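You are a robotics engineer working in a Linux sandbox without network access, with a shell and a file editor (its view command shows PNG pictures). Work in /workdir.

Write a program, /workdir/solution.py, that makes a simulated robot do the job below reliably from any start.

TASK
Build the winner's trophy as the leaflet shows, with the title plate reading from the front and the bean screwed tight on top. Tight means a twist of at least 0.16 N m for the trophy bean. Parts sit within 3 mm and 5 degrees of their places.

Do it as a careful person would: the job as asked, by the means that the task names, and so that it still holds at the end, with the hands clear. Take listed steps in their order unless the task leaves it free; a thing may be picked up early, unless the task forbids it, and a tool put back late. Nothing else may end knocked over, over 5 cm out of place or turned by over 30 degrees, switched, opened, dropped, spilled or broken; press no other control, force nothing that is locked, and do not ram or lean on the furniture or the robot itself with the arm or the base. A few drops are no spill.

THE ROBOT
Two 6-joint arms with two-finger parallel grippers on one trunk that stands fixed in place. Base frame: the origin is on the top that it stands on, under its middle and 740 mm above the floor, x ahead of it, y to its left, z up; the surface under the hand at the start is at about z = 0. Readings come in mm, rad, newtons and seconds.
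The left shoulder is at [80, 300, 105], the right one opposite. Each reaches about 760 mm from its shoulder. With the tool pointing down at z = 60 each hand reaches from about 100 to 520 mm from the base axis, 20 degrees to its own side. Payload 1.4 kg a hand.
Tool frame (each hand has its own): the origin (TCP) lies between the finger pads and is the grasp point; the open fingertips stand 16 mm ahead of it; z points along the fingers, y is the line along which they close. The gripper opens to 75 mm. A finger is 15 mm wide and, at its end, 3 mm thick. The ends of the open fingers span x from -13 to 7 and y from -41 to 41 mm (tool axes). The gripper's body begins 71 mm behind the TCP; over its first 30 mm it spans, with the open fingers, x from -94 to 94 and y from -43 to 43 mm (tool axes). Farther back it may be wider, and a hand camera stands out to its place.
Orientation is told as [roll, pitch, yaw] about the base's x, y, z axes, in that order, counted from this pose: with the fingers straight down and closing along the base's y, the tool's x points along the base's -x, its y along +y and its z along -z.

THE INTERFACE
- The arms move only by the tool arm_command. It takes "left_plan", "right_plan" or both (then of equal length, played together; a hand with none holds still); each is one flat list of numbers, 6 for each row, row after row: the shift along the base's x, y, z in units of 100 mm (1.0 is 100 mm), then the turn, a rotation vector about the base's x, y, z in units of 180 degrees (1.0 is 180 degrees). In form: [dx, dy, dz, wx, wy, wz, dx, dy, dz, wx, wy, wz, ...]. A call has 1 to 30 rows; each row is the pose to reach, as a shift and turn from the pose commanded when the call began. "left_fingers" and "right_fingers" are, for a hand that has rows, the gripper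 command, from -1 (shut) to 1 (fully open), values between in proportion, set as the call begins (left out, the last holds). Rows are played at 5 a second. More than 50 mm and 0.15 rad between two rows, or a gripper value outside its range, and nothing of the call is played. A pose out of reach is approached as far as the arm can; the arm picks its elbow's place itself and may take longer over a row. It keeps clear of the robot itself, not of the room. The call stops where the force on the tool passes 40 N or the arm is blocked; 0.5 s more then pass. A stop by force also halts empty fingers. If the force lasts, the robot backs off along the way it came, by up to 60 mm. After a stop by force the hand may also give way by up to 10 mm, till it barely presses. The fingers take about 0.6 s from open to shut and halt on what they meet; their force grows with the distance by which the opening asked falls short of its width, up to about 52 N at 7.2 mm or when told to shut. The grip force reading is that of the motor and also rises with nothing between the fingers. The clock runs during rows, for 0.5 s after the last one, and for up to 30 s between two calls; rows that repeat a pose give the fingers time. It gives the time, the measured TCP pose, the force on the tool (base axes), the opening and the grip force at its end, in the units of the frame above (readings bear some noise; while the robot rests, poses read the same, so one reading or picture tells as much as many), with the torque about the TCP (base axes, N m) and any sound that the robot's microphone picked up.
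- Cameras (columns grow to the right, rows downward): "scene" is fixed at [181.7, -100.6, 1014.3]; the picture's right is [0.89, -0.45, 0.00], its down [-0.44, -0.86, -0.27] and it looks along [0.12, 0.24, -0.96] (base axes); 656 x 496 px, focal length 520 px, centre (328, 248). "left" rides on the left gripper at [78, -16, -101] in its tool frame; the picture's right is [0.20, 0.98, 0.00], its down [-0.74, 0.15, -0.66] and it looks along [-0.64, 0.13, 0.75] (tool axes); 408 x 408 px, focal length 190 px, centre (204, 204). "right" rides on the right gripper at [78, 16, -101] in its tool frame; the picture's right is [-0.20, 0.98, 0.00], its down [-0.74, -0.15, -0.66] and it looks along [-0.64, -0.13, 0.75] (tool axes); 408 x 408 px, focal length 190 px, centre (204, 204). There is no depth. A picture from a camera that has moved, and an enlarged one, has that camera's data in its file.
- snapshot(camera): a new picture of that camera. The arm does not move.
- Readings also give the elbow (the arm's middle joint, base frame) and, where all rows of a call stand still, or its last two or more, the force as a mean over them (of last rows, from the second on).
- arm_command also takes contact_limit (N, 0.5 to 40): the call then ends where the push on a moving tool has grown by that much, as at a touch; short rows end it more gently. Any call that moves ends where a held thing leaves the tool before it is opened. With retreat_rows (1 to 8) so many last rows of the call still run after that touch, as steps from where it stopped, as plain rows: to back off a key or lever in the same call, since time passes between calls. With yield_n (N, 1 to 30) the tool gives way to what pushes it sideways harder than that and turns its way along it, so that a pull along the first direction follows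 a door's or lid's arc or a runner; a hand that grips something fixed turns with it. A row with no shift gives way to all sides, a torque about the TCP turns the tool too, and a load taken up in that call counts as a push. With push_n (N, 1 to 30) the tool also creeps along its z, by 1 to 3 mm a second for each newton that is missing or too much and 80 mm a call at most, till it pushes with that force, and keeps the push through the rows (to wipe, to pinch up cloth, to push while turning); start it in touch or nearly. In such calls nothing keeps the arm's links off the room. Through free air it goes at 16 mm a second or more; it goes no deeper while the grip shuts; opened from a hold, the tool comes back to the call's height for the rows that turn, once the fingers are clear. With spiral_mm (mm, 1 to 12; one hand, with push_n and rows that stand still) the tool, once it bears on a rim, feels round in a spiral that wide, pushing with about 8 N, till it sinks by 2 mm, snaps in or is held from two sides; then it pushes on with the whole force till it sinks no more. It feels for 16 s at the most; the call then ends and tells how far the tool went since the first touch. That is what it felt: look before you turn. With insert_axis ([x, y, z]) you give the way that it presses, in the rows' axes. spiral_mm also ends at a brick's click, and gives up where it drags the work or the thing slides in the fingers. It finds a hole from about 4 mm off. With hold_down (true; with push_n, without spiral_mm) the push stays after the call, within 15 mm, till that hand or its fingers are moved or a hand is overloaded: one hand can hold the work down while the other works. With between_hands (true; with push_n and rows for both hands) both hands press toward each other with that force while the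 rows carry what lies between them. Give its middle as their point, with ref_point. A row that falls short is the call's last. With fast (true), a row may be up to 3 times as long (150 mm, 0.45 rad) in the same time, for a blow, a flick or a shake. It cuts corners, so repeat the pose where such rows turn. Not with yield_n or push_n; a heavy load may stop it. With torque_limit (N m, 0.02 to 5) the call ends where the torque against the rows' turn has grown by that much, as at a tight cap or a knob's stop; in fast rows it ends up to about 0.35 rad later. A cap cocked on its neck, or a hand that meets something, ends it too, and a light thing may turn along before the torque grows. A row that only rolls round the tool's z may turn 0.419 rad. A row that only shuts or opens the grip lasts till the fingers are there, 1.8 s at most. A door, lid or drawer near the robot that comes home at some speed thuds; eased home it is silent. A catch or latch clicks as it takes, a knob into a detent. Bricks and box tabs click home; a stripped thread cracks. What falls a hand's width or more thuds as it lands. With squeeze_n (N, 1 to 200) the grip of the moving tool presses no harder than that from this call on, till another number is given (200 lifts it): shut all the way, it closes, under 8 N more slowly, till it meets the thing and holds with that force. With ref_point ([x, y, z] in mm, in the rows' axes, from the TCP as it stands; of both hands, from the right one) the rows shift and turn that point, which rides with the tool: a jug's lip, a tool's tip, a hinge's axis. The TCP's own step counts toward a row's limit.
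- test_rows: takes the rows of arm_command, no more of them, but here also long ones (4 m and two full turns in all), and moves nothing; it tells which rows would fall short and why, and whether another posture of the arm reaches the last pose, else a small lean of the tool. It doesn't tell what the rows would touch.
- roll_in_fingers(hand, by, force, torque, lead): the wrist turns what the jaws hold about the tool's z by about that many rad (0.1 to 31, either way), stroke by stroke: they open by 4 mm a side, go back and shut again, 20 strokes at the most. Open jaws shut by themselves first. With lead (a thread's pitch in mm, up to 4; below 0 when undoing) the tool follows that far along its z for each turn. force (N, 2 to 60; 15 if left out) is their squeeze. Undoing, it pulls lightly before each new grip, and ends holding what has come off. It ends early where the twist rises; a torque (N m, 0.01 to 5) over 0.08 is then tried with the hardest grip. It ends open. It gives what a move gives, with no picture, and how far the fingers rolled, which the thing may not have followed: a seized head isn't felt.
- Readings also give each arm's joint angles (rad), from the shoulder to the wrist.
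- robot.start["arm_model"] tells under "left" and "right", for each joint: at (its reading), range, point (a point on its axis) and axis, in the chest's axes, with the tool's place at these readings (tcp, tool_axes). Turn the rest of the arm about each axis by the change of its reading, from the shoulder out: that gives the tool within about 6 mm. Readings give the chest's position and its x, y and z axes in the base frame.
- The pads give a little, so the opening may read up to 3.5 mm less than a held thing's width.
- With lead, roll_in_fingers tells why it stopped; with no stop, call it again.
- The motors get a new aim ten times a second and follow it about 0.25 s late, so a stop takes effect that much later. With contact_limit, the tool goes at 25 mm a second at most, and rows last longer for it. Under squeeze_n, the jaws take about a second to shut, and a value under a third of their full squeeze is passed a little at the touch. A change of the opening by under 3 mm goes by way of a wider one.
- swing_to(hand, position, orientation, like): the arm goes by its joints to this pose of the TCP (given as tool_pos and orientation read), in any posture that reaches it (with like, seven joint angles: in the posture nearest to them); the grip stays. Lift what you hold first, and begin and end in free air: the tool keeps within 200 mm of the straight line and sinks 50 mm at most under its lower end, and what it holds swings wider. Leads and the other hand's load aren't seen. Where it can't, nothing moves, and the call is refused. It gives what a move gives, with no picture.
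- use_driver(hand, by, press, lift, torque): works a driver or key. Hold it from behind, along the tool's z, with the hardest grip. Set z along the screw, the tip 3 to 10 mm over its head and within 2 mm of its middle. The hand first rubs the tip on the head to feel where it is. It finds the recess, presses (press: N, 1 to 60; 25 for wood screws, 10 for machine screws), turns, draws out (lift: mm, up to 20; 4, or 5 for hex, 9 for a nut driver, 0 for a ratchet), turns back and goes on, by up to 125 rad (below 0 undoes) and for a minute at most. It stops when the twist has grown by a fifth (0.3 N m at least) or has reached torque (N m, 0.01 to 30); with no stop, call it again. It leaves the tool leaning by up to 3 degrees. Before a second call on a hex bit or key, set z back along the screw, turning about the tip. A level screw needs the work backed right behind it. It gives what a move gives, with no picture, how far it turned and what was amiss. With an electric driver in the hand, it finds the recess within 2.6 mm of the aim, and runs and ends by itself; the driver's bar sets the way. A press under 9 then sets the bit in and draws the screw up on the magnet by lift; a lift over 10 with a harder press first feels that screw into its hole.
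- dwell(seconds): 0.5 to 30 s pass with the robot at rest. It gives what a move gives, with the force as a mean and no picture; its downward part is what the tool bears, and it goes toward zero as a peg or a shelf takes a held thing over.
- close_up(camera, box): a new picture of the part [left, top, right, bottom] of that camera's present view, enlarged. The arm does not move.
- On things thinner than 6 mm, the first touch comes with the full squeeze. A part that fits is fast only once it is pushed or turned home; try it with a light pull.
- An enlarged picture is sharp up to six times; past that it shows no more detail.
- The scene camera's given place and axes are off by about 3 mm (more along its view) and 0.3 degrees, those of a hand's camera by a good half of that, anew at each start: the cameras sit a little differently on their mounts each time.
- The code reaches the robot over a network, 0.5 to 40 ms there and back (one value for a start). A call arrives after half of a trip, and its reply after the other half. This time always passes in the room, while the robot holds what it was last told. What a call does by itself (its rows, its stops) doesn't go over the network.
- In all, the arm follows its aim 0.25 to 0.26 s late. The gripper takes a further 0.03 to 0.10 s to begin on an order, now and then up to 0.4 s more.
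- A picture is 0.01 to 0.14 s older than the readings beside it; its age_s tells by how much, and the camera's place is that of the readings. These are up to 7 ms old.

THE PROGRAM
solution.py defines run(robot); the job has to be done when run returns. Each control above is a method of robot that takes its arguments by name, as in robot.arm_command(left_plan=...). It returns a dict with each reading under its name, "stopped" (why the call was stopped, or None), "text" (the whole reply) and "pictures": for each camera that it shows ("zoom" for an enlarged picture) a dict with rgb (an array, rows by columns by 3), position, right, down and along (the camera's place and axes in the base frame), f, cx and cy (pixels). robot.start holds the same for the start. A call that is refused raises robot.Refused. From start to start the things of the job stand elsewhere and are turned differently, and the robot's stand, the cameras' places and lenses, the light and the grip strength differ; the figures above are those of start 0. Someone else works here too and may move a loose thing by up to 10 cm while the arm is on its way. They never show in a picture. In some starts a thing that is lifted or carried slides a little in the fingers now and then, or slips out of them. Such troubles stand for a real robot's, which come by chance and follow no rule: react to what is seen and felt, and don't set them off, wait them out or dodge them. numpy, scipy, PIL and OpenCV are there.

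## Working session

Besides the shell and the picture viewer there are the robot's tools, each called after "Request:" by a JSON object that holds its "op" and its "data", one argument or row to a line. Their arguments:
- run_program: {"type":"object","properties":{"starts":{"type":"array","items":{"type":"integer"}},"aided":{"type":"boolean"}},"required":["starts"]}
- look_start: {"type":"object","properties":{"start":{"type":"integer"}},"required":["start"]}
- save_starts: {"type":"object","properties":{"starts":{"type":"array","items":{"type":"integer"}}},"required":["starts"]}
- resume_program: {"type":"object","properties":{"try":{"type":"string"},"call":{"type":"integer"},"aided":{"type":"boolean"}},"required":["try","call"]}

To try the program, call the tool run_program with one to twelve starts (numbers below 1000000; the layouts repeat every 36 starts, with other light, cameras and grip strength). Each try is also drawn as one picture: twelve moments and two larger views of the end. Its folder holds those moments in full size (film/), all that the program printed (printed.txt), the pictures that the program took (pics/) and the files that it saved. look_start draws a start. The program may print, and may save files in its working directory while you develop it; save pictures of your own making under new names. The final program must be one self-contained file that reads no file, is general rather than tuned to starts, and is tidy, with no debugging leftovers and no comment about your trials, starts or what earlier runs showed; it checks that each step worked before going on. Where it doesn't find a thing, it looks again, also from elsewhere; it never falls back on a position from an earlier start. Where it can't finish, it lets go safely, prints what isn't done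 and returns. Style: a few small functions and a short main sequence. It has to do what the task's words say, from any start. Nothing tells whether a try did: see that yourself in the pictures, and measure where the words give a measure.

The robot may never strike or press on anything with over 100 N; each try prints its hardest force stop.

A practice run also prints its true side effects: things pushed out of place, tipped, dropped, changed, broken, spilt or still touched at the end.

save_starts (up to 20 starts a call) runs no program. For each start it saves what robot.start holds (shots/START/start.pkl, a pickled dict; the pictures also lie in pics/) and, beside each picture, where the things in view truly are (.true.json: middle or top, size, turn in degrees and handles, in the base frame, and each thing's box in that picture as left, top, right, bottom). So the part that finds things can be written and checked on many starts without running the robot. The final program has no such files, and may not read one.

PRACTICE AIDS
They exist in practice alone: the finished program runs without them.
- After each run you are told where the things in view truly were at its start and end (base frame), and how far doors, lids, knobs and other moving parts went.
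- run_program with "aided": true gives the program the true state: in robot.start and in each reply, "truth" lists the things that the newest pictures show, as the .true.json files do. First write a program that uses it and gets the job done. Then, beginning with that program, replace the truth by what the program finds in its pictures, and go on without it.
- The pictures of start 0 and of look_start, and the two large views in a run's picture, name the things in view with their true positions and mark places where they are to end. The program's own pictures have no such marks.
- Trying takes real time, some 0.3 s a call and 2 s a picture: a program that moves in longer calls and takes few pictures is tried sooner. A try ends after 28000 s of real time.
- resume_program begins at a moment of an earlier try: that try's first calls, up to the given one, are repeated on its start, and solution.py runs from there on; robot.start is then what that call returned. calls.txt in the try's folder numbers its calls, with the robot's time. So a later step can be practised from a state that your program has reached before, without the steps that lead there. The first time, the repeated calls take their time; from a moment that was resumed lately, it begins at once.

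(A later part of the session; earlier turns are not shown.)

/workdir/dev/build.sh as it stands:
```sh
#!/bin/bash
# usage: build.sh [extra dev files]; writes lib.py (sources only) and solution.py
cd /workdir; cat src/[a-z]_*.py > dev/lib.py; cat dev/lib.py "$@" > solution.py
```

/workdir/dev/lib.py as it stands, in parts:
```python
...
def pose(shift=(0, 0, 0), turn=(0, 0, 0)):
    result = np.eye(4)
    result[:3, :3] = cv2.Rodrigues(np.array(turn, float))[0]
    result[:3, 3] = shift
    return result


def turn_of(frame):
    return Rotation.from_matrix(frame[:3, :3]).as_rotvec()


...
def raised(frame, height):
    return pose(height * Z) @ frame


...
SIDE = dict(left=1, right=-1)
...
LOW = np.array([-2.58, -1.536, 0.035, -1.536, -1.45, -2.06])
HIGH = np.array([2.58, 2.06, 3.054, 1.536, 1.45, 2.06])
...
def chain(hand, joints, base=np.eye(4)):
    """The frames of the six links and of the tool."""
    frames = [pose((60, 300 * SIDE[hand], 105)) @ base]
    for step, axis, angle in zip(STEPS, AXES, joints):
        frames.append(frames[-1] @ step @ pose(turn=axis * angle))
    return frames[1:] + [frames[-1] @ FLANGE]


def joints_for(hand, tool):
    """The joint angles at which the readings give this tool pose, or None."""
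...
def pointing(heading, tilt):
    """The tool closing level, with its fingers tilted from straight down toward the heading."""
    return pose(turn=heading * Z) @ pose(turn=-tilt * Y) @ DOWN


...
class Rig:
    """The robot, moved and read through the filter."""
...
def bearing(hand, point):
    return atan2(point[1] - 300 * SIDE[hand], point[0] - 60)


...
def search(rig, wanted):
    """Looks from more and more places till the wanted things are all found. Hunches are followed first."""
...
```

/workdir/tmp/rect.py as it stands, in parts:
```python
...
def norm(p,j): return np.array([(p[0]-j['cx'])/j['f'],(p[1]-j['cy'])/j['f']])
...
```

```bash
cd /workdir && cat src/k_job.py dev/hooks.py dev/full.py dev/state.sh dev/lg.py dev/sub.py; ls runs | tail -20
```

```text
# ---------------------------------------------------------------- the job

TIGHT = 0.35  # N m: twice what is asked, for the joints' friction blurs the reading, and too little to turn the plinth


def fetch_and_place(rig, name):
    """Gets a part onto the trophy; by way of another spot, if no good grip is to be had where it stands."""
    world = rig.world
    for relays in (2, 1, 0):
        search(rig, ["plinth", "rest" if world.parent(name) == "rest" else name])
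        hand = world.parent(name)
        if hand in SIDE:
            grip = grip_of(world, name)
        else:
            hand, grip = best_plan(world, name)
            take(rig, hand, name, grip)
        if not relays or name == "plate" or best_way_down(world, hand, name, grip)[0] < best_hand(world, name)[0] + 20 + 10 * (name == "cup"):
            return put_in_place(rig, hand, name, grip)
        stand_down(rig, hand, name)


def inspect(rig, name):
    """Measures a part in its place, from more and more sides till it has been seen well. Tells whether it was."""
    world, sightings = rig.world, 0
    point = carry(world.frame(name), HEIGHT[name] / 2 * Z)
    below = [part for part in ORDER if SEAT[part] < SEAT[name]][-1:]
    for skip, hand in itertools.product((None, 0, 9, 27), SIDE):
        if skip is not None:
            choices = itertools.islice(lookouts(world, hand, point, (230, 280, 340), (50, 35, 65)), skip, None)
            if not any(visit(rig, hand, joints) for joints in itertools.islice(choices, 3)):
                continue
        world.loosen("plinth", spread((0.2, 0.2, 0), (0, 0, 0.1)))
        sightings += name in rig.measure(hand, "plinth", carry(inv(world.frame("plinth")), point), 60, below + [name], 0.55)
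        turn_doubt = np.sqrt(world.cov.diagonal()[world.slots[name][5]])
        note('inspect',name,hand,skip,sightings,miss(world,name)+(0,0,MOUTH[name]-SEAT[name]),'yaw %.1f sd %.1f'%(turn_in_place(world,name)*57.3,turn_doubt*57.3),TRUTH.get(name),TRUTH.get('plinth'))
        if sightings > (name in FINAL_YAW) and (name != "cup" or turn_doubt < radians(1.2)):
            break
    return sightings > 0


def check_seat(rig, name):
    """Makes sure that a part is in its place. One that is not counts as loose again."""
    world = rig.world
    world.loosen(name, spread((0.3, 2, 2), (2, 1, 0)) if name == "plate" else spread((0, 0, 1.5), (0, 0, 4)))
    if not inspect(rig, name):
        lose(world, name)
        raise Trouble(f"the {name} is not seen in its place")
    if name == "plate" and norm(miss(world, name) + (MOUTH[name] - SEAT[name]) * Z) > 2.3:
        world.put(name, None, world.frame(name), spread(2, 1))
        raise Trouble("the plate sits askew")


def turn_cup(rig):
    """Turns the cup on the rod, stroke by stroke, till its handle points to the right."""
    world = rig.world
    for _ in range(8):
        angle = wrap(FINAL_YAW["cup"] - turn_in_place(world, "cup"))
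        if abs(angle) < radians(2.2):
            return
        hand, tilt, heading, turn = best_stroke(world, angle)
        note('turn cup',hand,angle*57.3,heading*57.3,turn*57.3)
        reach_for(rig, hand, "cup", heading, tilt, heading + turn * np.linspace(0, 1, 4))
        close_on(rig, hand, "cup", grip_on("cup", heading - turn_in_place(world, "cup"), tilt))
        twist(rig, hand, "cup", turn, 0.06)
        open_round(rig, hand, "cup")
        draw_back(rig, hand)
        check_seat(rig, "cup")
    raise Trouble("the cup's handle does not stay to the right")


def screw_tight(rig):
    """Runs the bean down with a light grip till it meets resistance, then tightens it till it turns no farther."""
    world, tilt = rig.world, radians(45)
    hand = max(SIDE, key=lambda hand: np.ptp(swing_range(world, hand, "bean", tilt)))
    low, high = swing_range(world, hand, "bean", tilt)
    reach_for(rig, hand, "bean", (low + high) / 2, tilt, np.linspace(low, high, 5))
    snug = False
    for _ in range(36):
        swing_round(rig, hand, high)
        world.loosen("bean", spread((0, 0, 1), (0, 0, 3)))
        rig.measure(OTHER[hand], "lid", (0, 0, 35), 50, ["bean"])
        gap, before = height_of(world, "bean") - SEAT["bean"], heading_of(world.frame(hand))
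        close_on(rig, hand, "bean", grip_on("bean", high - turn_in_place(world, "bean"), tilt), 200 if snug else 20)
        if snug:
            stopped = twist(rig, hand, "bean", max(low - high, -0.5), 0.02, torque_limit=TIGHT)
        else:
            stopped = twist(rig, hand, "bean", low - high, torque_limit=0.2)
        turned = wrap(before - heading_of(world.frame(hand)))
        note('stroke',snug,stopped,'gap %.1f turned %.0f'%(gap,turned*57.3),force(rig,hand),rig.reply[hand+'_moment'],[TRUTH.get(n) and (TRUTH[n]['centre'],TRUTH[n]['yaw'],TRUTH[n]['tilt']) for n in('bean','cup','plinth')])
        open_round(rig, hand, "bean")
        if snug and stopped and turned < radians(8) and gap < 2.5:
            swing_round(rig, hand, (low + high) / 2)
            return draw_back(rig, hand)
        snug = stopped
    raise Trouble("the bean does not get tight")


def get_clear(rig, hand):
    """After trouble: notes what became of the part in a hand, and takes the hand out into free air."""
    world = rig.world
    for name in world.things(hand):
        rig.fingers(hand, 0, SQUEEZE)
        off = miss(world, name)
        if norm(off[:2]) < 5 and off[2] < dict(plate=-6, bean=-3).get(name, -12):
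            open_round(rig, hand, name)
        elif not holds(world, hand, name):
            lose(world, name)
    tool = world.frame(hand)
    at_rod = norm((tool - over(world, "bean", 0))[:2, 3]) < 45 if "plinth" in world.tree else False
    if world.things(hand):
        rig.line(hand, raised(tool, 40 if at_rod or tool[2, 3] < 90 else 0), step=8, touching=True)
    elif at_rod or tool[2, 3] < 90:
        rig.fingers(hand, min(world.opening[hand] + 30, 75))
        rig.line(hand, standoff(world, hand, tool) if at_rod else raised(tool, 70), step=10)


def retreat(rig):
    """Takes both hands clear and to rest, as far as that can be done."""
    for move in (get_clear, get_clear, lambda rig, hand: rig.travel(hand, rest_posture(hand))):
        for hand in SIDE:
            try:
                move(rig, hand)
            except Trouble as trouble:
                print(f"While drawing back: {trouble}")


def build_in(rig, name):
    """One step of the leaflet, checked, and taken up again after trouble."""
    world = rig.world
    for _ in range(7):
        try:
            if world.parent(name) != "plinth":
                fetch_and_place(rig, name)
            check_seat(rig, name)
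            if name == "cup":
                turn_cup(rig)
            if name == "bean":
                screw_tight(rig)
            return
        except Trouble as trouble:
            print(f"Trouble with the {name}: {trouble}")
            note('TROUBLE',name,trouble,TRUTH.get(name))
            retreat(rig)
    raise Trouble(f"the {name} was tried too often")


def run(robot):
    rig, steps = Rig(robot), ["plate", *ORDER, "bean"]
    try:
        survey(rig)
        while steps:
            build_in(rig, steps[0])
            steps.pop(0)
        print("The trophy is built and the bean is tight.")
    except Trouble as trouble:
        print(f"Not done: {', '.join(steps)} ({trouble})")
    retreat(rig)
# ======== development hooks
import pickle, time, traceback
np.set_printoptions(precision=2,suppress=True,linewidth=170)
LOG=[]; NOTES=open('notes.txt','w'); SHOTS=[]; TRUTH={}; NCALL=[0]
def note(*a): print('[%d]'%NCALL[0],*a,file=NOTES,flush=True)
_call=Rig.call
def call(self,control,**k):
    r=_call(self,control,**k); NCALL[0]+=1
    for t in r.get('truth') or []: TRUTH[t['name'].split()[-1]]=t
    e={a:b for a,b in r.items() if a not in('pictures','text')}; e['pics']={c:{a:b for a,b in p.items() if a!='rgb'} for c,p in (r.get('pictures') or {}).items()}
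    LOG.append(dict(n=NCALL[0],control=control,args=k,r=e,tree={n:(v[0],self.world.frame(n)) for n,v in self.world.tree.items()} if e['pics'] else None,hands={h:self.world.frame(h) for h in SIDE}))
    if r.get('stopped'): note('STOPPED',r['stopped'])
    for a in r:
        if 'reach' in a or 'sound' in a or 'heard' in a or 'clear' in a: note('!!',a,r[a])
    return r
Rig.call=call
_fit=fit
def fit(view,name,needed=0.6):
    w=view.world; mid=lambda: carry(w.frame(name),(0,0,HEIGHT.get(name,20)/2)); rel=lambda: carry(inv(w.frame(view.camera)),mid())
    a=rel(); s=_fit(view,name,needed); b=rel()
    if s and needed<=1:
        ray=a/norm(a); d=b-a; LOG[-1].setdefault('fits',[]).append((name,s,s>=needed)); LOG[-1]['after']={n:(v[0],w.frame(n)) for n,v in w.tree.items()}
        note('   fit',view.camera[:-7],name,'share %.2f side %.1f depth %.1f (d %.0f f %.0f)'%(s,norm(d-ray*(d@ray)),d@ray,norm(a),view.focal))
        if not hasattr(view,'im'): view.im=view.rgb.copy(); SHOTS.append((NCALL[0],view.im))
        sp,_=outline(view,name,9)
        for p in view.project(carry(w.frame(name),sp))[0]: cv2.circle(view.im,(int(p[0]*16-8),int(p[1]*16-8)),16,(0,255,0) if s>=needed else (255,0,0),-1,cv2.LINE_AA,4)
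    return s
def put_truth(w,T,sp=spread((4,4,.1),(.1,.1,3))):
    for n,t in T.items():
        yaw=radians(t['yaw']+(90 if n in('plinth','plate','rest','leaflet') else 0)); F=pose([*t['centre'][:2],8 if n=='plate' else 0],yaw*Z)
        w.put(n,None,F@pose(-10*X) if n=='cup' else F,sp); w.found.add(n)
    if 'rest' in T: w.put('plate','rest',pose(8*Z),spread((.3,.7,.2),(.1,1,.2)))
def finish(robot):
    st={a:b for a,b in robot.start.items() if a!='pictures'}; st['pictures']=robot.start['pictures']
    pickle.dump(dict(start=st,log=LOG,shots=[(n,cv2.imencode('.jpg',im[...,::-1],[1,88])[1]) for n,im in SHOTS]),open('log.pkl','wb'))
DEBUG=True
def force(rig,h): return np.array(rig.reply.get(h+'_mean force',rig.reply[h+'_contact_force']))
STATES={}
def save_state(rig,tag):
    rig.play('left',[rig.drives['left'].aim],touching=True)
    d=dict(world=rig.world.__dict__,drives={h:d.__dict__ for h,d in rig.drives.items()},n=NCALL[0],truth=dict(TRUTH),lenses={k:dict(rgb=np.zeros((*v.size[::-1],3),np.uint8),f=v.focal,cx=v.centre[0],cy=v.centre[1]) for k,v in rig.lenses.items()},extra={k:v for k,v in rig.__dict__.items() if k not in('robot','reply','world','drives','lenses')})
    import zlib; open('state_%s_%d.pkl'%(tag,NCALL[0]),'wb').write(zlib.compress(pickle.dumps(d))); note('SAVED',tag,rig.reply['time'])
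def load_state(robot):
    import zlib,base64; d=pickle.loads(zlib.decompress(base64.b64decode(STATE))); rig=Rig.__new__(Rig); rig.robot,rig.reply=robot,robot.start
    rig.world=World.__new__(World); rig.world.__dict__.update(d['world']); rig.drives={}
    for h,v in d['drives'].items(): rig.drives[h]=Drive.__new__(Drive); rig.drives[h].__dict__.update(v)
    rig.lenses={k:View(rig.world,k,p) for k,p in d['lenses'].items()}; NCALL[0]=d['n']; TRUTH.update(d['truth']); rig.__dict__.update(d['extra'])
    note('RESUMED',robot.start['time'],[np.abs(World(dict(robot.start,pictures={c:dict(position=[0,0,0],right=X,down=Y,along=Z) for c in('left','right','scene')})).motors[h]-rig.world.motors[h]).max() for h in SIDE]); return rig
def guarded(body):
    def run(robot):
        for t in robot.start.get('truth') or []: TRUTH[t['name'].split()[-1]]=t
        try: body(robot)
        except Exception: traceback.print_exc(limit=-4)
        finally: finish(robot)
    return run
_build_in=build_in; _survey=survey
def errs(w):
    out=[]
    for n,t in TRUTH.items():
        if n in w.found and not w.parent(n) and n in TINTS:
            yaw=radians(t['yaw']+(90 if n in('plinth','plate','rest','leaflet') else 0)); F=pose([*t['centre'][:2],0],yaw*Z); F=F@pose(-10*X) if n=='cup' else F
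            out.append('%s(%.0f%s)'%(n,norm((w.frame(n)-F)[:2,3]),'/%.0f'%(wrap(yaw_of(w.frame(n))-yaw)*57.3) if n in FIRST_YAWS else ''))
    return ' '.join(out)
def survey(rig):
    _survey(rig); note('SURVEYED',errs(rig.world),'wall %.0f'%(time.time()-T0)); save_state(rig,'survey')
def build_in(rig,name):
    _build_in(rig,name); note('DONE',name,'wall %.0f'%(time.time()-T0)); save_state(rig,name)
_look_round=look_round
def look_round(rig,camera):
    r=_look_round(rig,camera); note('ROUND',camera,sorted(r),'| hunches',{k:np.round(v[1][:2]).tolist() for k,v in rig.world.hunches.items() if k not in rig.world.found},'|',errs(rig.world)); return r
T0=time.time()
run=guarded(run)
#!/bin/bash
# usage: state.sh path/to/state.pkl -> dev/state.py
echo "STATE='$(base64 -w0 $1)'" > /workdir/dev/state.py
import pickle,sys,numpy as np,glob; sys.path.insert(0,'/workdir/dev')
G={}; exec(compile(open('/workdir/dev/lib.py').read(),'/workdir/dev/lib.py','exec'),G); globals().update({k:v for k,v in G.items() if not k.startswith('__')})
np.set_printoptions(precision=2,suppress=True,linewidth=170)
def log(s,r='*'): return pickle.load(open(sorted(glob.glob(f'/workdir/runs/{r}_start{s}/log.pkl'))[-1],'rb'))
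def mot(r,h):
    s=SIDE[h]; a=r[h+'_joint angles']; return np.array([-s*a[0],a[1],a[3],a[4],s*(a[5]-pi/2),-s*a[6]])
def show(s,a,b):
    for e in log(s)['log'][a-1:b]:
        r=e['r']; h=next((h for h in SIDE if h+'_plan' in e['args']),None)
        if h: T=tool_reading(r,h); print(e['n'],'t %.1f'%r['time'],h,len(e['args'][h+'_plan'])//6,'rows',T[:3,3],'hd %.0f tilt %.0f'%(heading_of(T)*57.3,tilt_of(T)*57.3),mot(r,h),'open %.1f'%r[h+'_opening'],[(k,v) for k,v in r.items() if 'reach' in k or k in('heard','stopped') and v])
        else: print(e['n'],e['control'],e['args'].get('camera'))
if __name__=='__main__': show(*map(int,sys.argv[1:4]))
def sub(p,*pairs):
    s=open(p).read()
    for a,b in zip(pairs[::2],pairs[1::2]):
        assert s.count(a)==1,(p,a,s.count(a)); s=s.replace(a,b)
    open(p,'w').write(s)
030_start54
030_start58
030_start61
030_start62
030_start65
030_start66
030_start69
031_start108
031_start109
031_start110
031_start111
031_start112
031_start113
031_start114
031_start115
031_start116
031_start117
031_start118
031_start119
fake
```

```bash
cd /workdir && ls runs | wc -l; grep -l "left the tool" runs/*/notes.txt runs/*/printed.txt 2>/dev/null; grep -H -i "thud" runs/*/notes.txt | cut -c1-150 | head -30; for r in runs/0[0-3]*; do n=$(grep -c "closed" $r/notes.txt 2>/dev/null); echo -n "$(basename $r):$n "; done; echo; ls runs/031_start118 runs/031_start118/film
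```

```text
82
runs/019_start4/notes.txt
runs/031_start108/notes.txt
runs/031_start118/notes.txt
runs/031_start108/printed.txt
runs/031_start118/printed.txt
runs/019_start4/notes.txt:[105] !! heard thud
runs/019_start4/notes.txt:[106] !! heard thud, thud
runs/031_start118/notes.txt:[68] !! heard thud
002_start1: 003_start0: 005_start35: 006_start24: 006_start43: 006_start7: 007_start3: 007_start35: 007_start9: 008_start18: 008_start27: 008_start35: 008_start4: 009_start24: 009_start43: 009_start7: 010_start3: 011_start3: 012_start0:0 012_start19:0 012_start28:0 013_start14:0 013_start19:0 014_start14:0 014_start19:0 015_start4:1 016_start4:2 017_start4:0 017_start9:0 018_start28:0 018_start4:0 019_start28:1 019_start4:1 020_start7:2 021_start7:2 022_start7:7 023_start7:1 024_start7:6 025_start7:1 026_start7:1 027_start7:19 028_start18:0 028_start22:0 028_start25:0 028_start3:0 029_start37:0 029_start38:0 029_start44:0 029_start50:0 029_start56:0 029_start59:0 029_start62:0 029_start63:0 029_start66:0 029_start67:0 029_start71:0 029_start77:0 030_start36:0 030_start39:0 030_start42:0 030_start47:0 030_start50:0 030_start54:0 030_start58:0 030_start61:0 030_start62:0 030_start65:0 030_start66:0 030_start69:0 031_start108:8 031_start109:34 031_start110:27 031_start111:27 031_start112:25 031_start113:2 031_start114:1 031_start115:23 031_start116:22 031_start117:25 031_start118:1 031_start119:50 
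runs/031_start118:
calls.txt
film
film.png
log.pkl
notes.txt
pics
printed.txt
solution.py
state_survey_58.pkl

runs/031_start118/film:
00_0s.png
01_65s.png
02_113s.png
03_219s.png
04_367s.png
05_522s.png
06_621s.png
07_768s.png
08_928s.png
09_1075s.png
10_1179s.png
11_1268s.png
```

```bash
cd /workdir && for s in 108 109 110 111 112 115 116 117 119; do echo "== $s"; grep -E "\] seen" runs/031_start$s/notes.txt | sed -E 's/sd \[.*in hand/ inhand/' | awk '{print}' | python3 -c "
import sys,re
for l in sys.stdin:
    m=re.search(r'inhand \[(.*)\]',l); v=[float(x) for x in m.group(1).split()]
    if max(abs(x) for x in v[:3])>2.2 or max(abs(x) for x in v[3:5])>3.5: print(l.strip()[:170])
" | head -8; done
```

```text
== 108
[151] seen {'plinth', 'plate'} [ 1.   -1.31 -6.91]  inhand [ 0.63  1.71 -2.51 -2.2  -0.33  0.16]
[201] seen {'plinth', 'plate'} [1.01 1.29 6.3 ]  inhand [0.   2.27 0.85 1.36 0.16 0.2 ]
[205] seen {'plinth', 'plate'} [ 0.09  1.42 -9.23]  inhand [0.   2.8  0.76 1.1  0.3  0.19]
[290] seen {'plinth', 'collar'} [-2.95  0.06 29.91]  inhand [ 0.53  0.68  3.13  0.41 -0.04 -1.54]
[294] seen {'plinth', 'collar'} [0.28 0.11 1.23]  inhand [ 0.44  0.63  3.13  0.34  0.24 -1.07]
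[298] seen {'plinth', 'collar'} [ -0.01  -0.45 -18.72]  inhand [ 0.43  0.69  3.12  0.35  0.4  -1.19]
== 109
[334] seen {'plinth', 'bean', 'lid'} [-1.97 -1.64 26.66]  inhand [-0.22 -0.22  3.9  -0.81  0.6  -7.91]
[338] seen {'plinth', 'bean', 'lid'} [-0.94 -0.66  5.76]  inhand [ 0.41 -0.25  4.16 -0.65  0.72 -8.68]
== 110
[70] seen {'plinth', 'plate'} [ 1.11  1.57 26.33]  inhand [0.08 0.48 2.99 0.32 0.23 0.17]
[74] seen {'plinth', 'plate'} [0.45 0.65 6.07]  inhand [0.05 0.61 3.28 0.31 0.3  0.18]
[79] seen {'plinth', 'plate'} [ 0.4  -3.5  -3.52]  inhand [ 0.02  0.5   3.31 -0.34  0.38  0.1 ]
[83] seen {'plinth', 'plate'} [0.68 0.54 5.9 ]  inhand [ 0.04  0.56  3.56 -0.05  0.3   0.18]
[87] seen {'plinth', 'plate'} [-0.24 -0.82 -9.22]  inhand [0.02 0.46 3.39 0.02 0.24 0.12]
== 111
[143] seen {'plate', 'plinth'} [ 0.16  0.77 -6.51]  inhand [ 0.23  2.44 -0.1   4.65  0.12 -0.11]
[171] seen {'plate', 'plinth'} [ 0.38 -0.24 -5.51]  inhand [ 0.16 -2.63  1.28 -5.97  0.   -0.01]
[175] seen {'plate', 'plinth'} [ 0.5  -3.39  4.15]  inhand [ 0.17 -3.43  1.53 -6.56 -0.06 -0.24]
[179] seen {'plate', 'plinth'} [-0.37 -0.02  4.72]  inhand [ 0.14 -3.48  1.62 -6.61 -0.05 -0.26]
[183] seen {'plate', 'plinth'} [-0.18  0.79 -8.82]  inhand [ 0.08 -3.38  1.61 -6.42  0.01 -0.11]
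[234] seen {'plinth', 'column'} [-1.07 -1.83 25.61]  inhand [ 0.17  0.09  2.22  0.28 -0.12  0.57]
[238] seen {'plinth', 'column'} [-1.2  -0.16  6.77]  inhand [-0.17  0.15  2.43  0.2  -0.05  0.54]
[242] seen {'plinth', 'column'} [  0.8   -0.09 -16.94]  inhand [-0.1   0.09  2.48 -0.02 -0.04  0.99]
== 112
[79] seen {'plinth', 'plate'} [-0.6  -0.46  4.42]  inhand [0.14 0.6  2.44 0.66 0.13 0.1 ]
[83] seen {'plinth', 'plate'} [-0.2  -0.31 -8.94]  inhand [ 0.09  0.77  2.58  0.65  0.16 -0.04]
[322] seen {'bean', 'plinth', 'lid'} [-0.87  0.58 24.63]  inhand [ 0.5  -0.12  2.57 -0.04 -1.99 -3.87]
[326] seen {'bean', 'plinth', 'lid'} [-1.53 -0.51  4.28]  inhand [ 0.59 -0.16  2.57 -0.15 -2.46 -4.95]
== 115
[270] seen {'plinth', 'cup'} [-0.26  0.7  26.01]  inhand [ 0.89  0.87  2.43  1.15  0.79 -0.7 ]
[274] seen {'plinth', 'cup'} [ 1.98 -0.77  4.04]  inhand [ 0.92  0.92  2.59  1.31  0.57 -0.58]
[278] seen {'plinth', 'cup'} [ -0.04  -0.72 -17.06]  inhand [ 1.47  1.09  2.58  1.43  0.35 -0.83]
[327] seen {'bean', 'plinth', 'lid'} [-1.78 -2.71 24.49]  inhand [ 0.1  -0.09  2.34 -0.45  2.04  8.62]
[331] seen {'bean', 'plinth', 'lid'} [0.01 1.44 3.62]  inhand [ 0.31 -0.15  2.48 -0.73  2.07  8.44]
== 116
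[171] seen {'plinth', 'collar'} [-3.19 -7.98 15.9 ]  inhand [-1.4   1.87  3.48 -0.17  0.04  0.74]
[175] seen {'plinth', 'collar'} [-0.91 -2.97  7.26]  inhand [-1.42  1.91  3.51 -0.16  0.05  0.52]
[179] seen {'plinth', 'collar'} [-0.63  0.07  3.93]  inhand [-1.46  1.99  3.49 -0.16  0.05  0.14]
[183] seen {'plinth', 'collar'} [ -0.66   0.39 -10.95]  inhand [-1.51  2.07  3.52 -0.14  0.09 -0.96]
[206] seen {'plinth', 'stem'} [-0.8   1.07 23.48]  inhand [ 0.31 -0.16  2.56  0.18  0.03  0.55]
[210] seen {'plinth', 'stem'} [ 0.43 -0.48  2.46]  inhand [ 0.3  -0.18  2.61  0.02 -0.09 -0.85]
[214] seen {'plinth', 'stem'} [ -0.49  -0.96 -18.38]  inhand [ 0.3  -0.28  2.65 -0.15  0.11 -1.25]
[335] seen {'bean', 'plinth', 'lid'} [ 3.46 -0.01 21.55]  inhand [ 0.36  0.35  3.27  0.22  1.68 -1.36]
== 117
[86] seen {'plinth', 'plate'} [-0.14 -0.2   5.39]  inhand [0.03 1.51 2.34 1.08 0.13 0.08]
[90] seen {'plinth', 'plate'} [ 0.23  0.88 -9.03]  inhand [0.12 1.79 2.47 1.24 0.03 0.11]
[109] seen {'foot', 'plinth'} [-0.03 -0.1  26.39]  inhand [ 0.13  0.01  2.21 -0.27 -0.01 -1.  ]
[113] seen {'foot', 'plinth'} [-0.44 -0.74  5.27]  inhand [ 0.13  0.1   2.22 -0.17  0.06 -1.38]
[234] seen {'saucer', 'plinth'} [ 1.39  1.89 24.4 ]  inhand [-0.09 -0.1   2.35 -0.22  0.12 -0.24]
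[238] seen {'saucer', 'plinth'} [-3.16 -0.34  4.62]  inhand [-0.06 -0.11  2.39 -0.19  0.1  -0.15]
[242] seen {'saucer', 'plinth'} [0.64 2.19 4.32]  inhand [-0.05 -0.13  2.37 -0.2   0.11 -0.15]
[246] seen {'saucer', 'plinth'} [  0.39   0.78 -18.08]  inhand [ 0.07 -0.22  2.28 -0.2   0.16  0.54]
== 119
[323] seen {'collar', 'plinth'} [ 0.91  2.65 28.23]  inhand [ 0.88  0.92  2.55  0.01  0.09 -0.56]
[327] seen {'collar', 'plinth'} [-1.45 -0.24  5.54]  inhand [ 0.9   0.96  2.52  0.03  0.12 -0.56]
[331] seen {'collar', 'plinth'} [ -0.19  -0.75 -14.88]  inhand [0.74 0.86 2.67 0.01 0.14 0.77]
[423] seen {'plinth', 'cup'} [-3.84  6.65 29.42]  inhand [-1.46  0.02  3.42  0.59  3.48  2.47]
[427] seen {'plinth', 'cup'} [-4.72 -1.54  3.24]  inhand [-1.19  0.16  3.12  0.72  2.64  2.32]
[431] seen {'plinth', 'cup'} [-1.24 -0.8   5.31]  inhand [-1.1   0.15  3.07  0.73  2.43  2.34]
[435] seen {'plinth', 'cup'} [ -0.21   0.61 -17.18]  inhand [-0.54  0.17  3.14  0.46  1.16  1.86]
```

```bash
cd /workdir && grep -v "   fit" runs/019_start4/notes.txt | tail -12 | cut -c1-220; echo; python dev/lg.py 118 59 74; echo; grep -n -B12 -A8 "left the tool" runs/031_start108/notes.txt | cut -c1-200; echo; cat runs/031_start118/printed.txt | cut -c1-300 | tail -30
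```

```text
[106] !! heard thud, thud
[108] TRY 4 [4.   0.08 0.  ] hover [-0.51  0.74  4.82]
[109] TRY -4 [ 4.26  1.83 -1.64] [2.7 4.3 3.9]
[110] TRY -18 [ 6.78  4.7  -8.22] [1.6 4.4 4.7]
[113] TRY 4 [ 3.84 -1.11  0.  ] hover [ 0.08 -0.06  3.32]
[115] TRY seen [ 0.23 -0.18  3.32]
[116] TRY -4 [ 4.67 -0.45 -0.86] [0.4 3.  3.7]
[117] TRY -18 [ 7.26  2.87 -7.9 ] [0.3 1.1 1.3]
[120] TRY 4 [3.89 0.93 0.  ] hover [-0.46  0.49  5.9 ]
[121] TRY -4 [ 4.58  1.9  -2.46] [2.3 4.  3.5]
[122] TRY -18 [ 6.94  5.24 -8.33] [1.3 4.  5.1]
[123] TRY {'name': 'trophy foot', 'centre': [656.0, 1890.0, -731.0], 'size': [56.0, 56.0, 18.0], 'yaw': 85.0, 'tilt': 180, 'foot_top_z': [-740.0, -722.0]} {'name': 'trophy plinth', 'centre': [290.0, 50.0, 105.0], 'size':

59 t 62.8 left 12 rows [286.7 224.7 113.3] hd -70 tilt 12 [-0.36 -0.16  2.    1.15 -0.14  0.86] open 25.0 []
60 close_up left
61 t 64.9 left 5 rows [294.1 227.6  67.3] hd -71 tilt 12 [-0.35 -0.14  2.17  0.93 -0.13  0.88] open 25.0 []
62 close_up left
63 t 67.3 left 7 rows [290.6 227.5  49.7] hd -71 tilt 12 [-0.35 -0.12  2.22  0.87 -0.13  0.88] open 25.0 []
64 t 69.8 left 7 rows [290.6 226.5  48.8] hd -71 tilt 12 [-0.36 -0.12  2.23  0.87 -0.13  0.88] open 2.2 []
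65 t 71.3 left 5 rows [292.2 229.9  73.6] hd -71 tilt 11 [-0.34 -0.14  2.14  0.98 -0.13  0.89] open 2.2 []
66 t 72.5 left 3 rows [293.5 231.5 119. ] hd -71 tilt 11 [-0.34 -0.15  1.97  1.16 -0.13  0.9 ] open 2.2 []
67 t 76.1 right 15 rows [ 326.8 -480.9  357.1] hd -34 tilt 59 [-0.6  -0.29  1.41  0.99  0.01 -0.01] open 74.9 []
68 t 82.0 left 22 rows [185.3 -16.5 117.5] hd -91 tilt 14 [-1.21  0.2   1.62  1.09 -0.07  0.38] open 0.0 [('stopped', 'stopped in row 22 (left hand): the held thing left the tool; the commanded pose is now the measured one'), ('heard', 'thud')]
69 t 83.9 left 7 rows [184.7 -16.7 117.7] hd -91 tilt 14 [-1.21  0.2   1.62  1.09 -0.07  0.38] open 0.0 []
70 t 89.1 left 21 rows [322.5 481.7 364.2] hd 35 tilt 60 [ 0.6  -0.3   1.4   0.99  0.01 -0.  ] open 0.0 []
71 t 93.2 right 17 rows [143.2 -58.6 137.7] hd 69 tilt 38 [ 1.25 -0.52  2.25  0.74 -0.03  0.04] open 74.9 []
72 snapshot right
73 close_up right
74 close_up right

378-[333] low [ 0.23 -0.06 12.13] [-0.4 -0.2  2.5]
379-[334] seat [ 1.6  -0.93  1.99] [-4.1  1.5  1.9]
380-[338]    fit left plinth share 1.00 side 1.2 depth -0.4 (d 224 f 555)
381-[338]    fit left collar share 0.79 side 0.5 depth 0.1 (d 192 f 555)
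382-[338]    fit left stem share 0.88 side 0.4 depth -0.1 (d 189 f 555)
383-[338] inspect stem left None 1 [0.05 0.08 0.37] yaw 41.3 sd 4.9 {'name': 'trophy stem', 'centre': [303.0, 50.0, 116.0], 'size': [26.0, 25.0, 20.0], 'yaw': -10.0, 'tilt': 0, 'foot_top_z': [106.0, 1
384-[338] DONE stem wall 1043
385-[339] SAVED stem 432.6
386-[342]    fit right saucer share 0.85 side 0.7 depth 0.7 (d 178 f 543)
387-[344]    fit right saucer share 0.90 side 0.9 depth 0.0 (d 146 f 532)
388-[346] closed saucer 26.6 [ 1.35 -0.09  0.12] [ 0.26 -0.1   0.04] [ 1.06 -0.41  2.18]
389-[348] ===== saucer right tilt 35 ends 0.0 yaw -68
390:[350] STOPPED stopped in row 1 (right hand): the held thing left the tool; the commanded pose is now the measured one
391:[350] TROUBLE saucer the left arm was stopped: stopped in row 1 (right hand): the held thing left the tool; the commanded pose is now the measured one {'name': 'trophy saucer', 'centre': [302.0, 5
392-[354] search ['saucer'] saucer left [-0.85 -0.4   2.21  0.71  0.03 -0.09]
393-[357] tried plinth 0.93 0.92 1 s1.1| plinth 0.93 0.57 -179 s0.8|
394-[357]    fit left plinth share 0.93 side 0.8 depth 0.2 (d 252 f 286)
395-[358] tried rest 0.97 0.91 29 s0.5|
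396-[359] tried lid 0.98 0.94 0 s0.7|
397-[360] tried bean 0.95 0.83 51 s1.0|
398-[360]    fit left bean share 0.83 side 0.8 depth 0.1 (d 465 f 1142)
399-[361] tried lid 0.98 0.88 0 s0.7|

Trouble with the plate: the left arm was stopped: stopped in row 22 (left hand): the held thing left the tool; the commanded pose is now the measured one
Trouble with the plate: not found: plate
Trouble with the plate: not found: plate
Trouble with the plate: not found: plate
Trouble with the plate: not found: plate
Trouble with the plate: not found: plate
Trouble with the plate: not found: plate
Not done: plate, foot, column, collar, stem, saucer, cup, lid, bean (the plate was tried too often)
```

View /workdir/runs/031_start118/film.png

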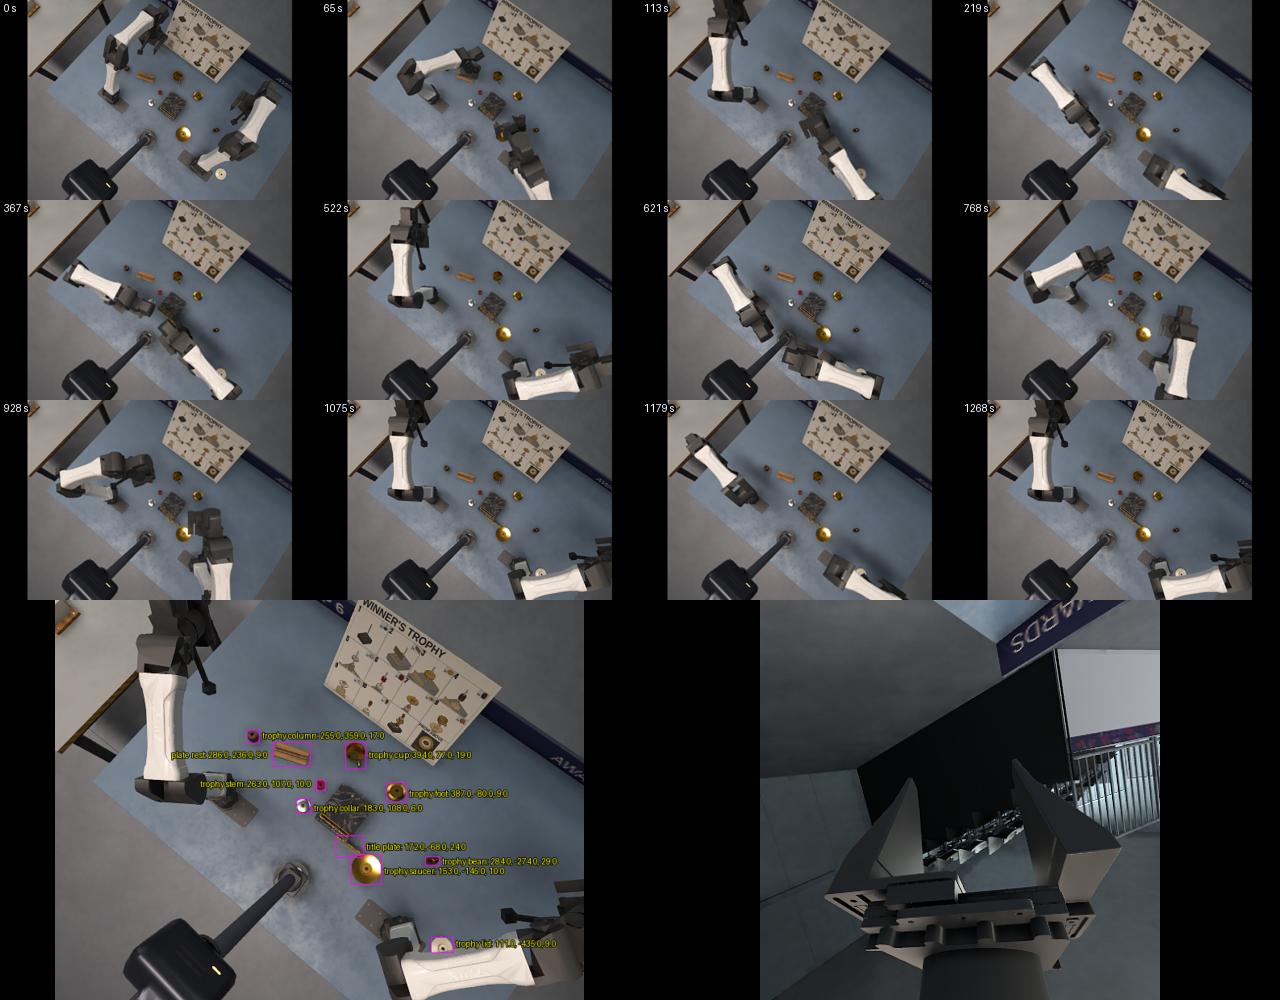

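```bash
cd /workdir && cp -r src src_bak2 && cat > dev/probe.py <<'EOF'
def run(robot):
    import pickle
    rig=Rig(robot); w=rig.world; out=[]; shown=0
    def test(hand,tools):
        o=chain(hand,w.motors[hand])[6]
        rows=[np.r_[(t-o)[:3,3]/100,turn_of(t@inv(o))/pi] for t in tools]
        try: r=robot.test_rows(**{hand+'_plan':np.ravel(rows).tolist()})
        except robot.Refused as e: return 'REF '+str(e)
        return r['text']
    for hand,p,hd,ti in (('right',(156,-85,22),67,30),('right',(156,-85,10),67,30),('right',(150,-65,10),67,35),('left',(39,138,34),-177,36),('left',(39,138,10),-177,36)):
        T=pose(p)@pointing(radians(hd),radians(ti)); print(hand,p,test(hand,[raised(T,150),T])[:600])
    rng=np.random.default_rng(0)
    while len(out)<500:
        hand=('left','right')[len(out)%2]; s=SIDE[hand]
        p=np.array([rng.uniform(-40,260),s*rng.uniform(-60,520),rng.choice([12,12,12,30,60])])
        if norm(p[:2])<90 or norm(p[:2]-(60,300*s))>330: continue
        T=pose(p)@pointing(bearing(hand,p)+rng.uniform(-1.6,1.6),radians(rng.choice([35,35,28,15,0,-20])))
        js=[joints_for(hand,t) for t in (raised(T,150),T)]
        if any(j is None or (j<LOW+.03).any() or (j>HIGH-.03).any() for j in js): continue
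        out.append((hand,T,js[1],test(hand,[raised(T,150),T])))
    pickle.dump(out,open('probe.pkl','wb'))
EOF
dev/build.sh dev/probe.py
```

```text
(no output)
```

Request:
{"op": "run_program", "data": {
  "starts": [113]
}}

```text
start 113: the program ran to its end; ended at 16 s after 505 calls; force stops 0; side effects: none; picture: runs/032_start113/film.png
truly, at the start (base frame, mm): title plate middle [322.0, 89.0, 26.0], turned -70.0 degrees; trophy foot middle [370.0, -290.0, 9.0], turned -131.0 degrees; trophy column middle [149.0, -64.0, 17.0], turned 135.0 degrees; trophy collar middle [182.0, -221.0, 6.0], turned -27.0 degrees; trophy stem middle [381.0, 219.0, 10.0], turned -61.0 degrees; trophy saucer middle [204.0, -496.0, 10.0], turned -27.0 degrees; trophy cup middle [219.0, 245.0, 19.0], turned 21.0 degrees; trophy lid middle [354.0, -174.0, 9.0], turned -134.0 degrees; trophy bean middle [450.0, -201.0, 29.0], turned 11.0 degrees; plate rest middle [322.0, 89.0, 9.0], turned -70.0 degrees; trophy plinth middle [290.0, -50.0, 105.0], turned -90.0 degrees; leaflet middle [611.0, -3.0, 133.0], turned -92.0 degrees
truly, at the end (base frame, mm): title plate middle [322.0, 89.0, 26.0], turned -70.0 degrees; trophy foot middle [370.0, -290.0, 9.0], turned -131.0 degrees; trophy column middle [149.0, -64.0, 17.0], turned 135.0 degrees; trophy collar middle [182.0, -221.0, 6.0], turned -27.0 degrees; trophy stem middle [381.0, 219.0, 10.0], turned -61.0 degrees; trophy saucer middle [204.0, -496.0, 10.0], turned -27.0 degrees; trophy cup middle [219.0, 245.0, 19.0], turned 21.0 degrees; trophy lid middle [354.0, -174.0, 9.0], turned -134.0 degrees; trophy bean middle [450.0, -201.0, 29.0], turned 11.0 degrees; plate rest middle [322.0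, 89.0, 9.0], turned -70.0 degrees; trophy plinth middle [290.0, -50.0, 105.0], turned -90.0 degrees; leaflet middle [611.0, -3.0, 133.0], turned -92.0 degrees
right (156, -85, 22) every row is in reach
right (156, -85, 10) right hand would fall short: row 2 (row 2: the arm would meet the robot's body; short by 10.0 mm and 0.0 rad; no clear posture reaches the last pose from here; it does with the tool turned by [-0.227, -0.07, -0.087] rad about the base axes)
right (150, -65, 10) right hand would fall short: row 2 (row 2: the arm would meet the robot's body; short by 19.0 mm and 0.0 rad; no clear posture reaches the last pose from here; it does with the tool turned by [-0.087, -0.192, -0.157] rad about the base axes)
left (39, 138, 34) left hand would fall short: row 1, 2 (row 1: joint 4 at its end (1 is at the shoulder); short by 235.0 mm and 1.85 rad; no clear posture reaches the last pose from here; it does with the tool turned by [0.209, 0.017, -0.157] rad about the base axes)
left (39, 138, 10) left hand would fall short: row 1, 2 (row 1: joint 4 at its end (1 is at the shoulder); short by 210.0 mm and 1.676 rad; no clear posture reaches the last pose from here; it does with the tool turned by [0.209, 0.017, -0.157] rad about the base axes)
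```

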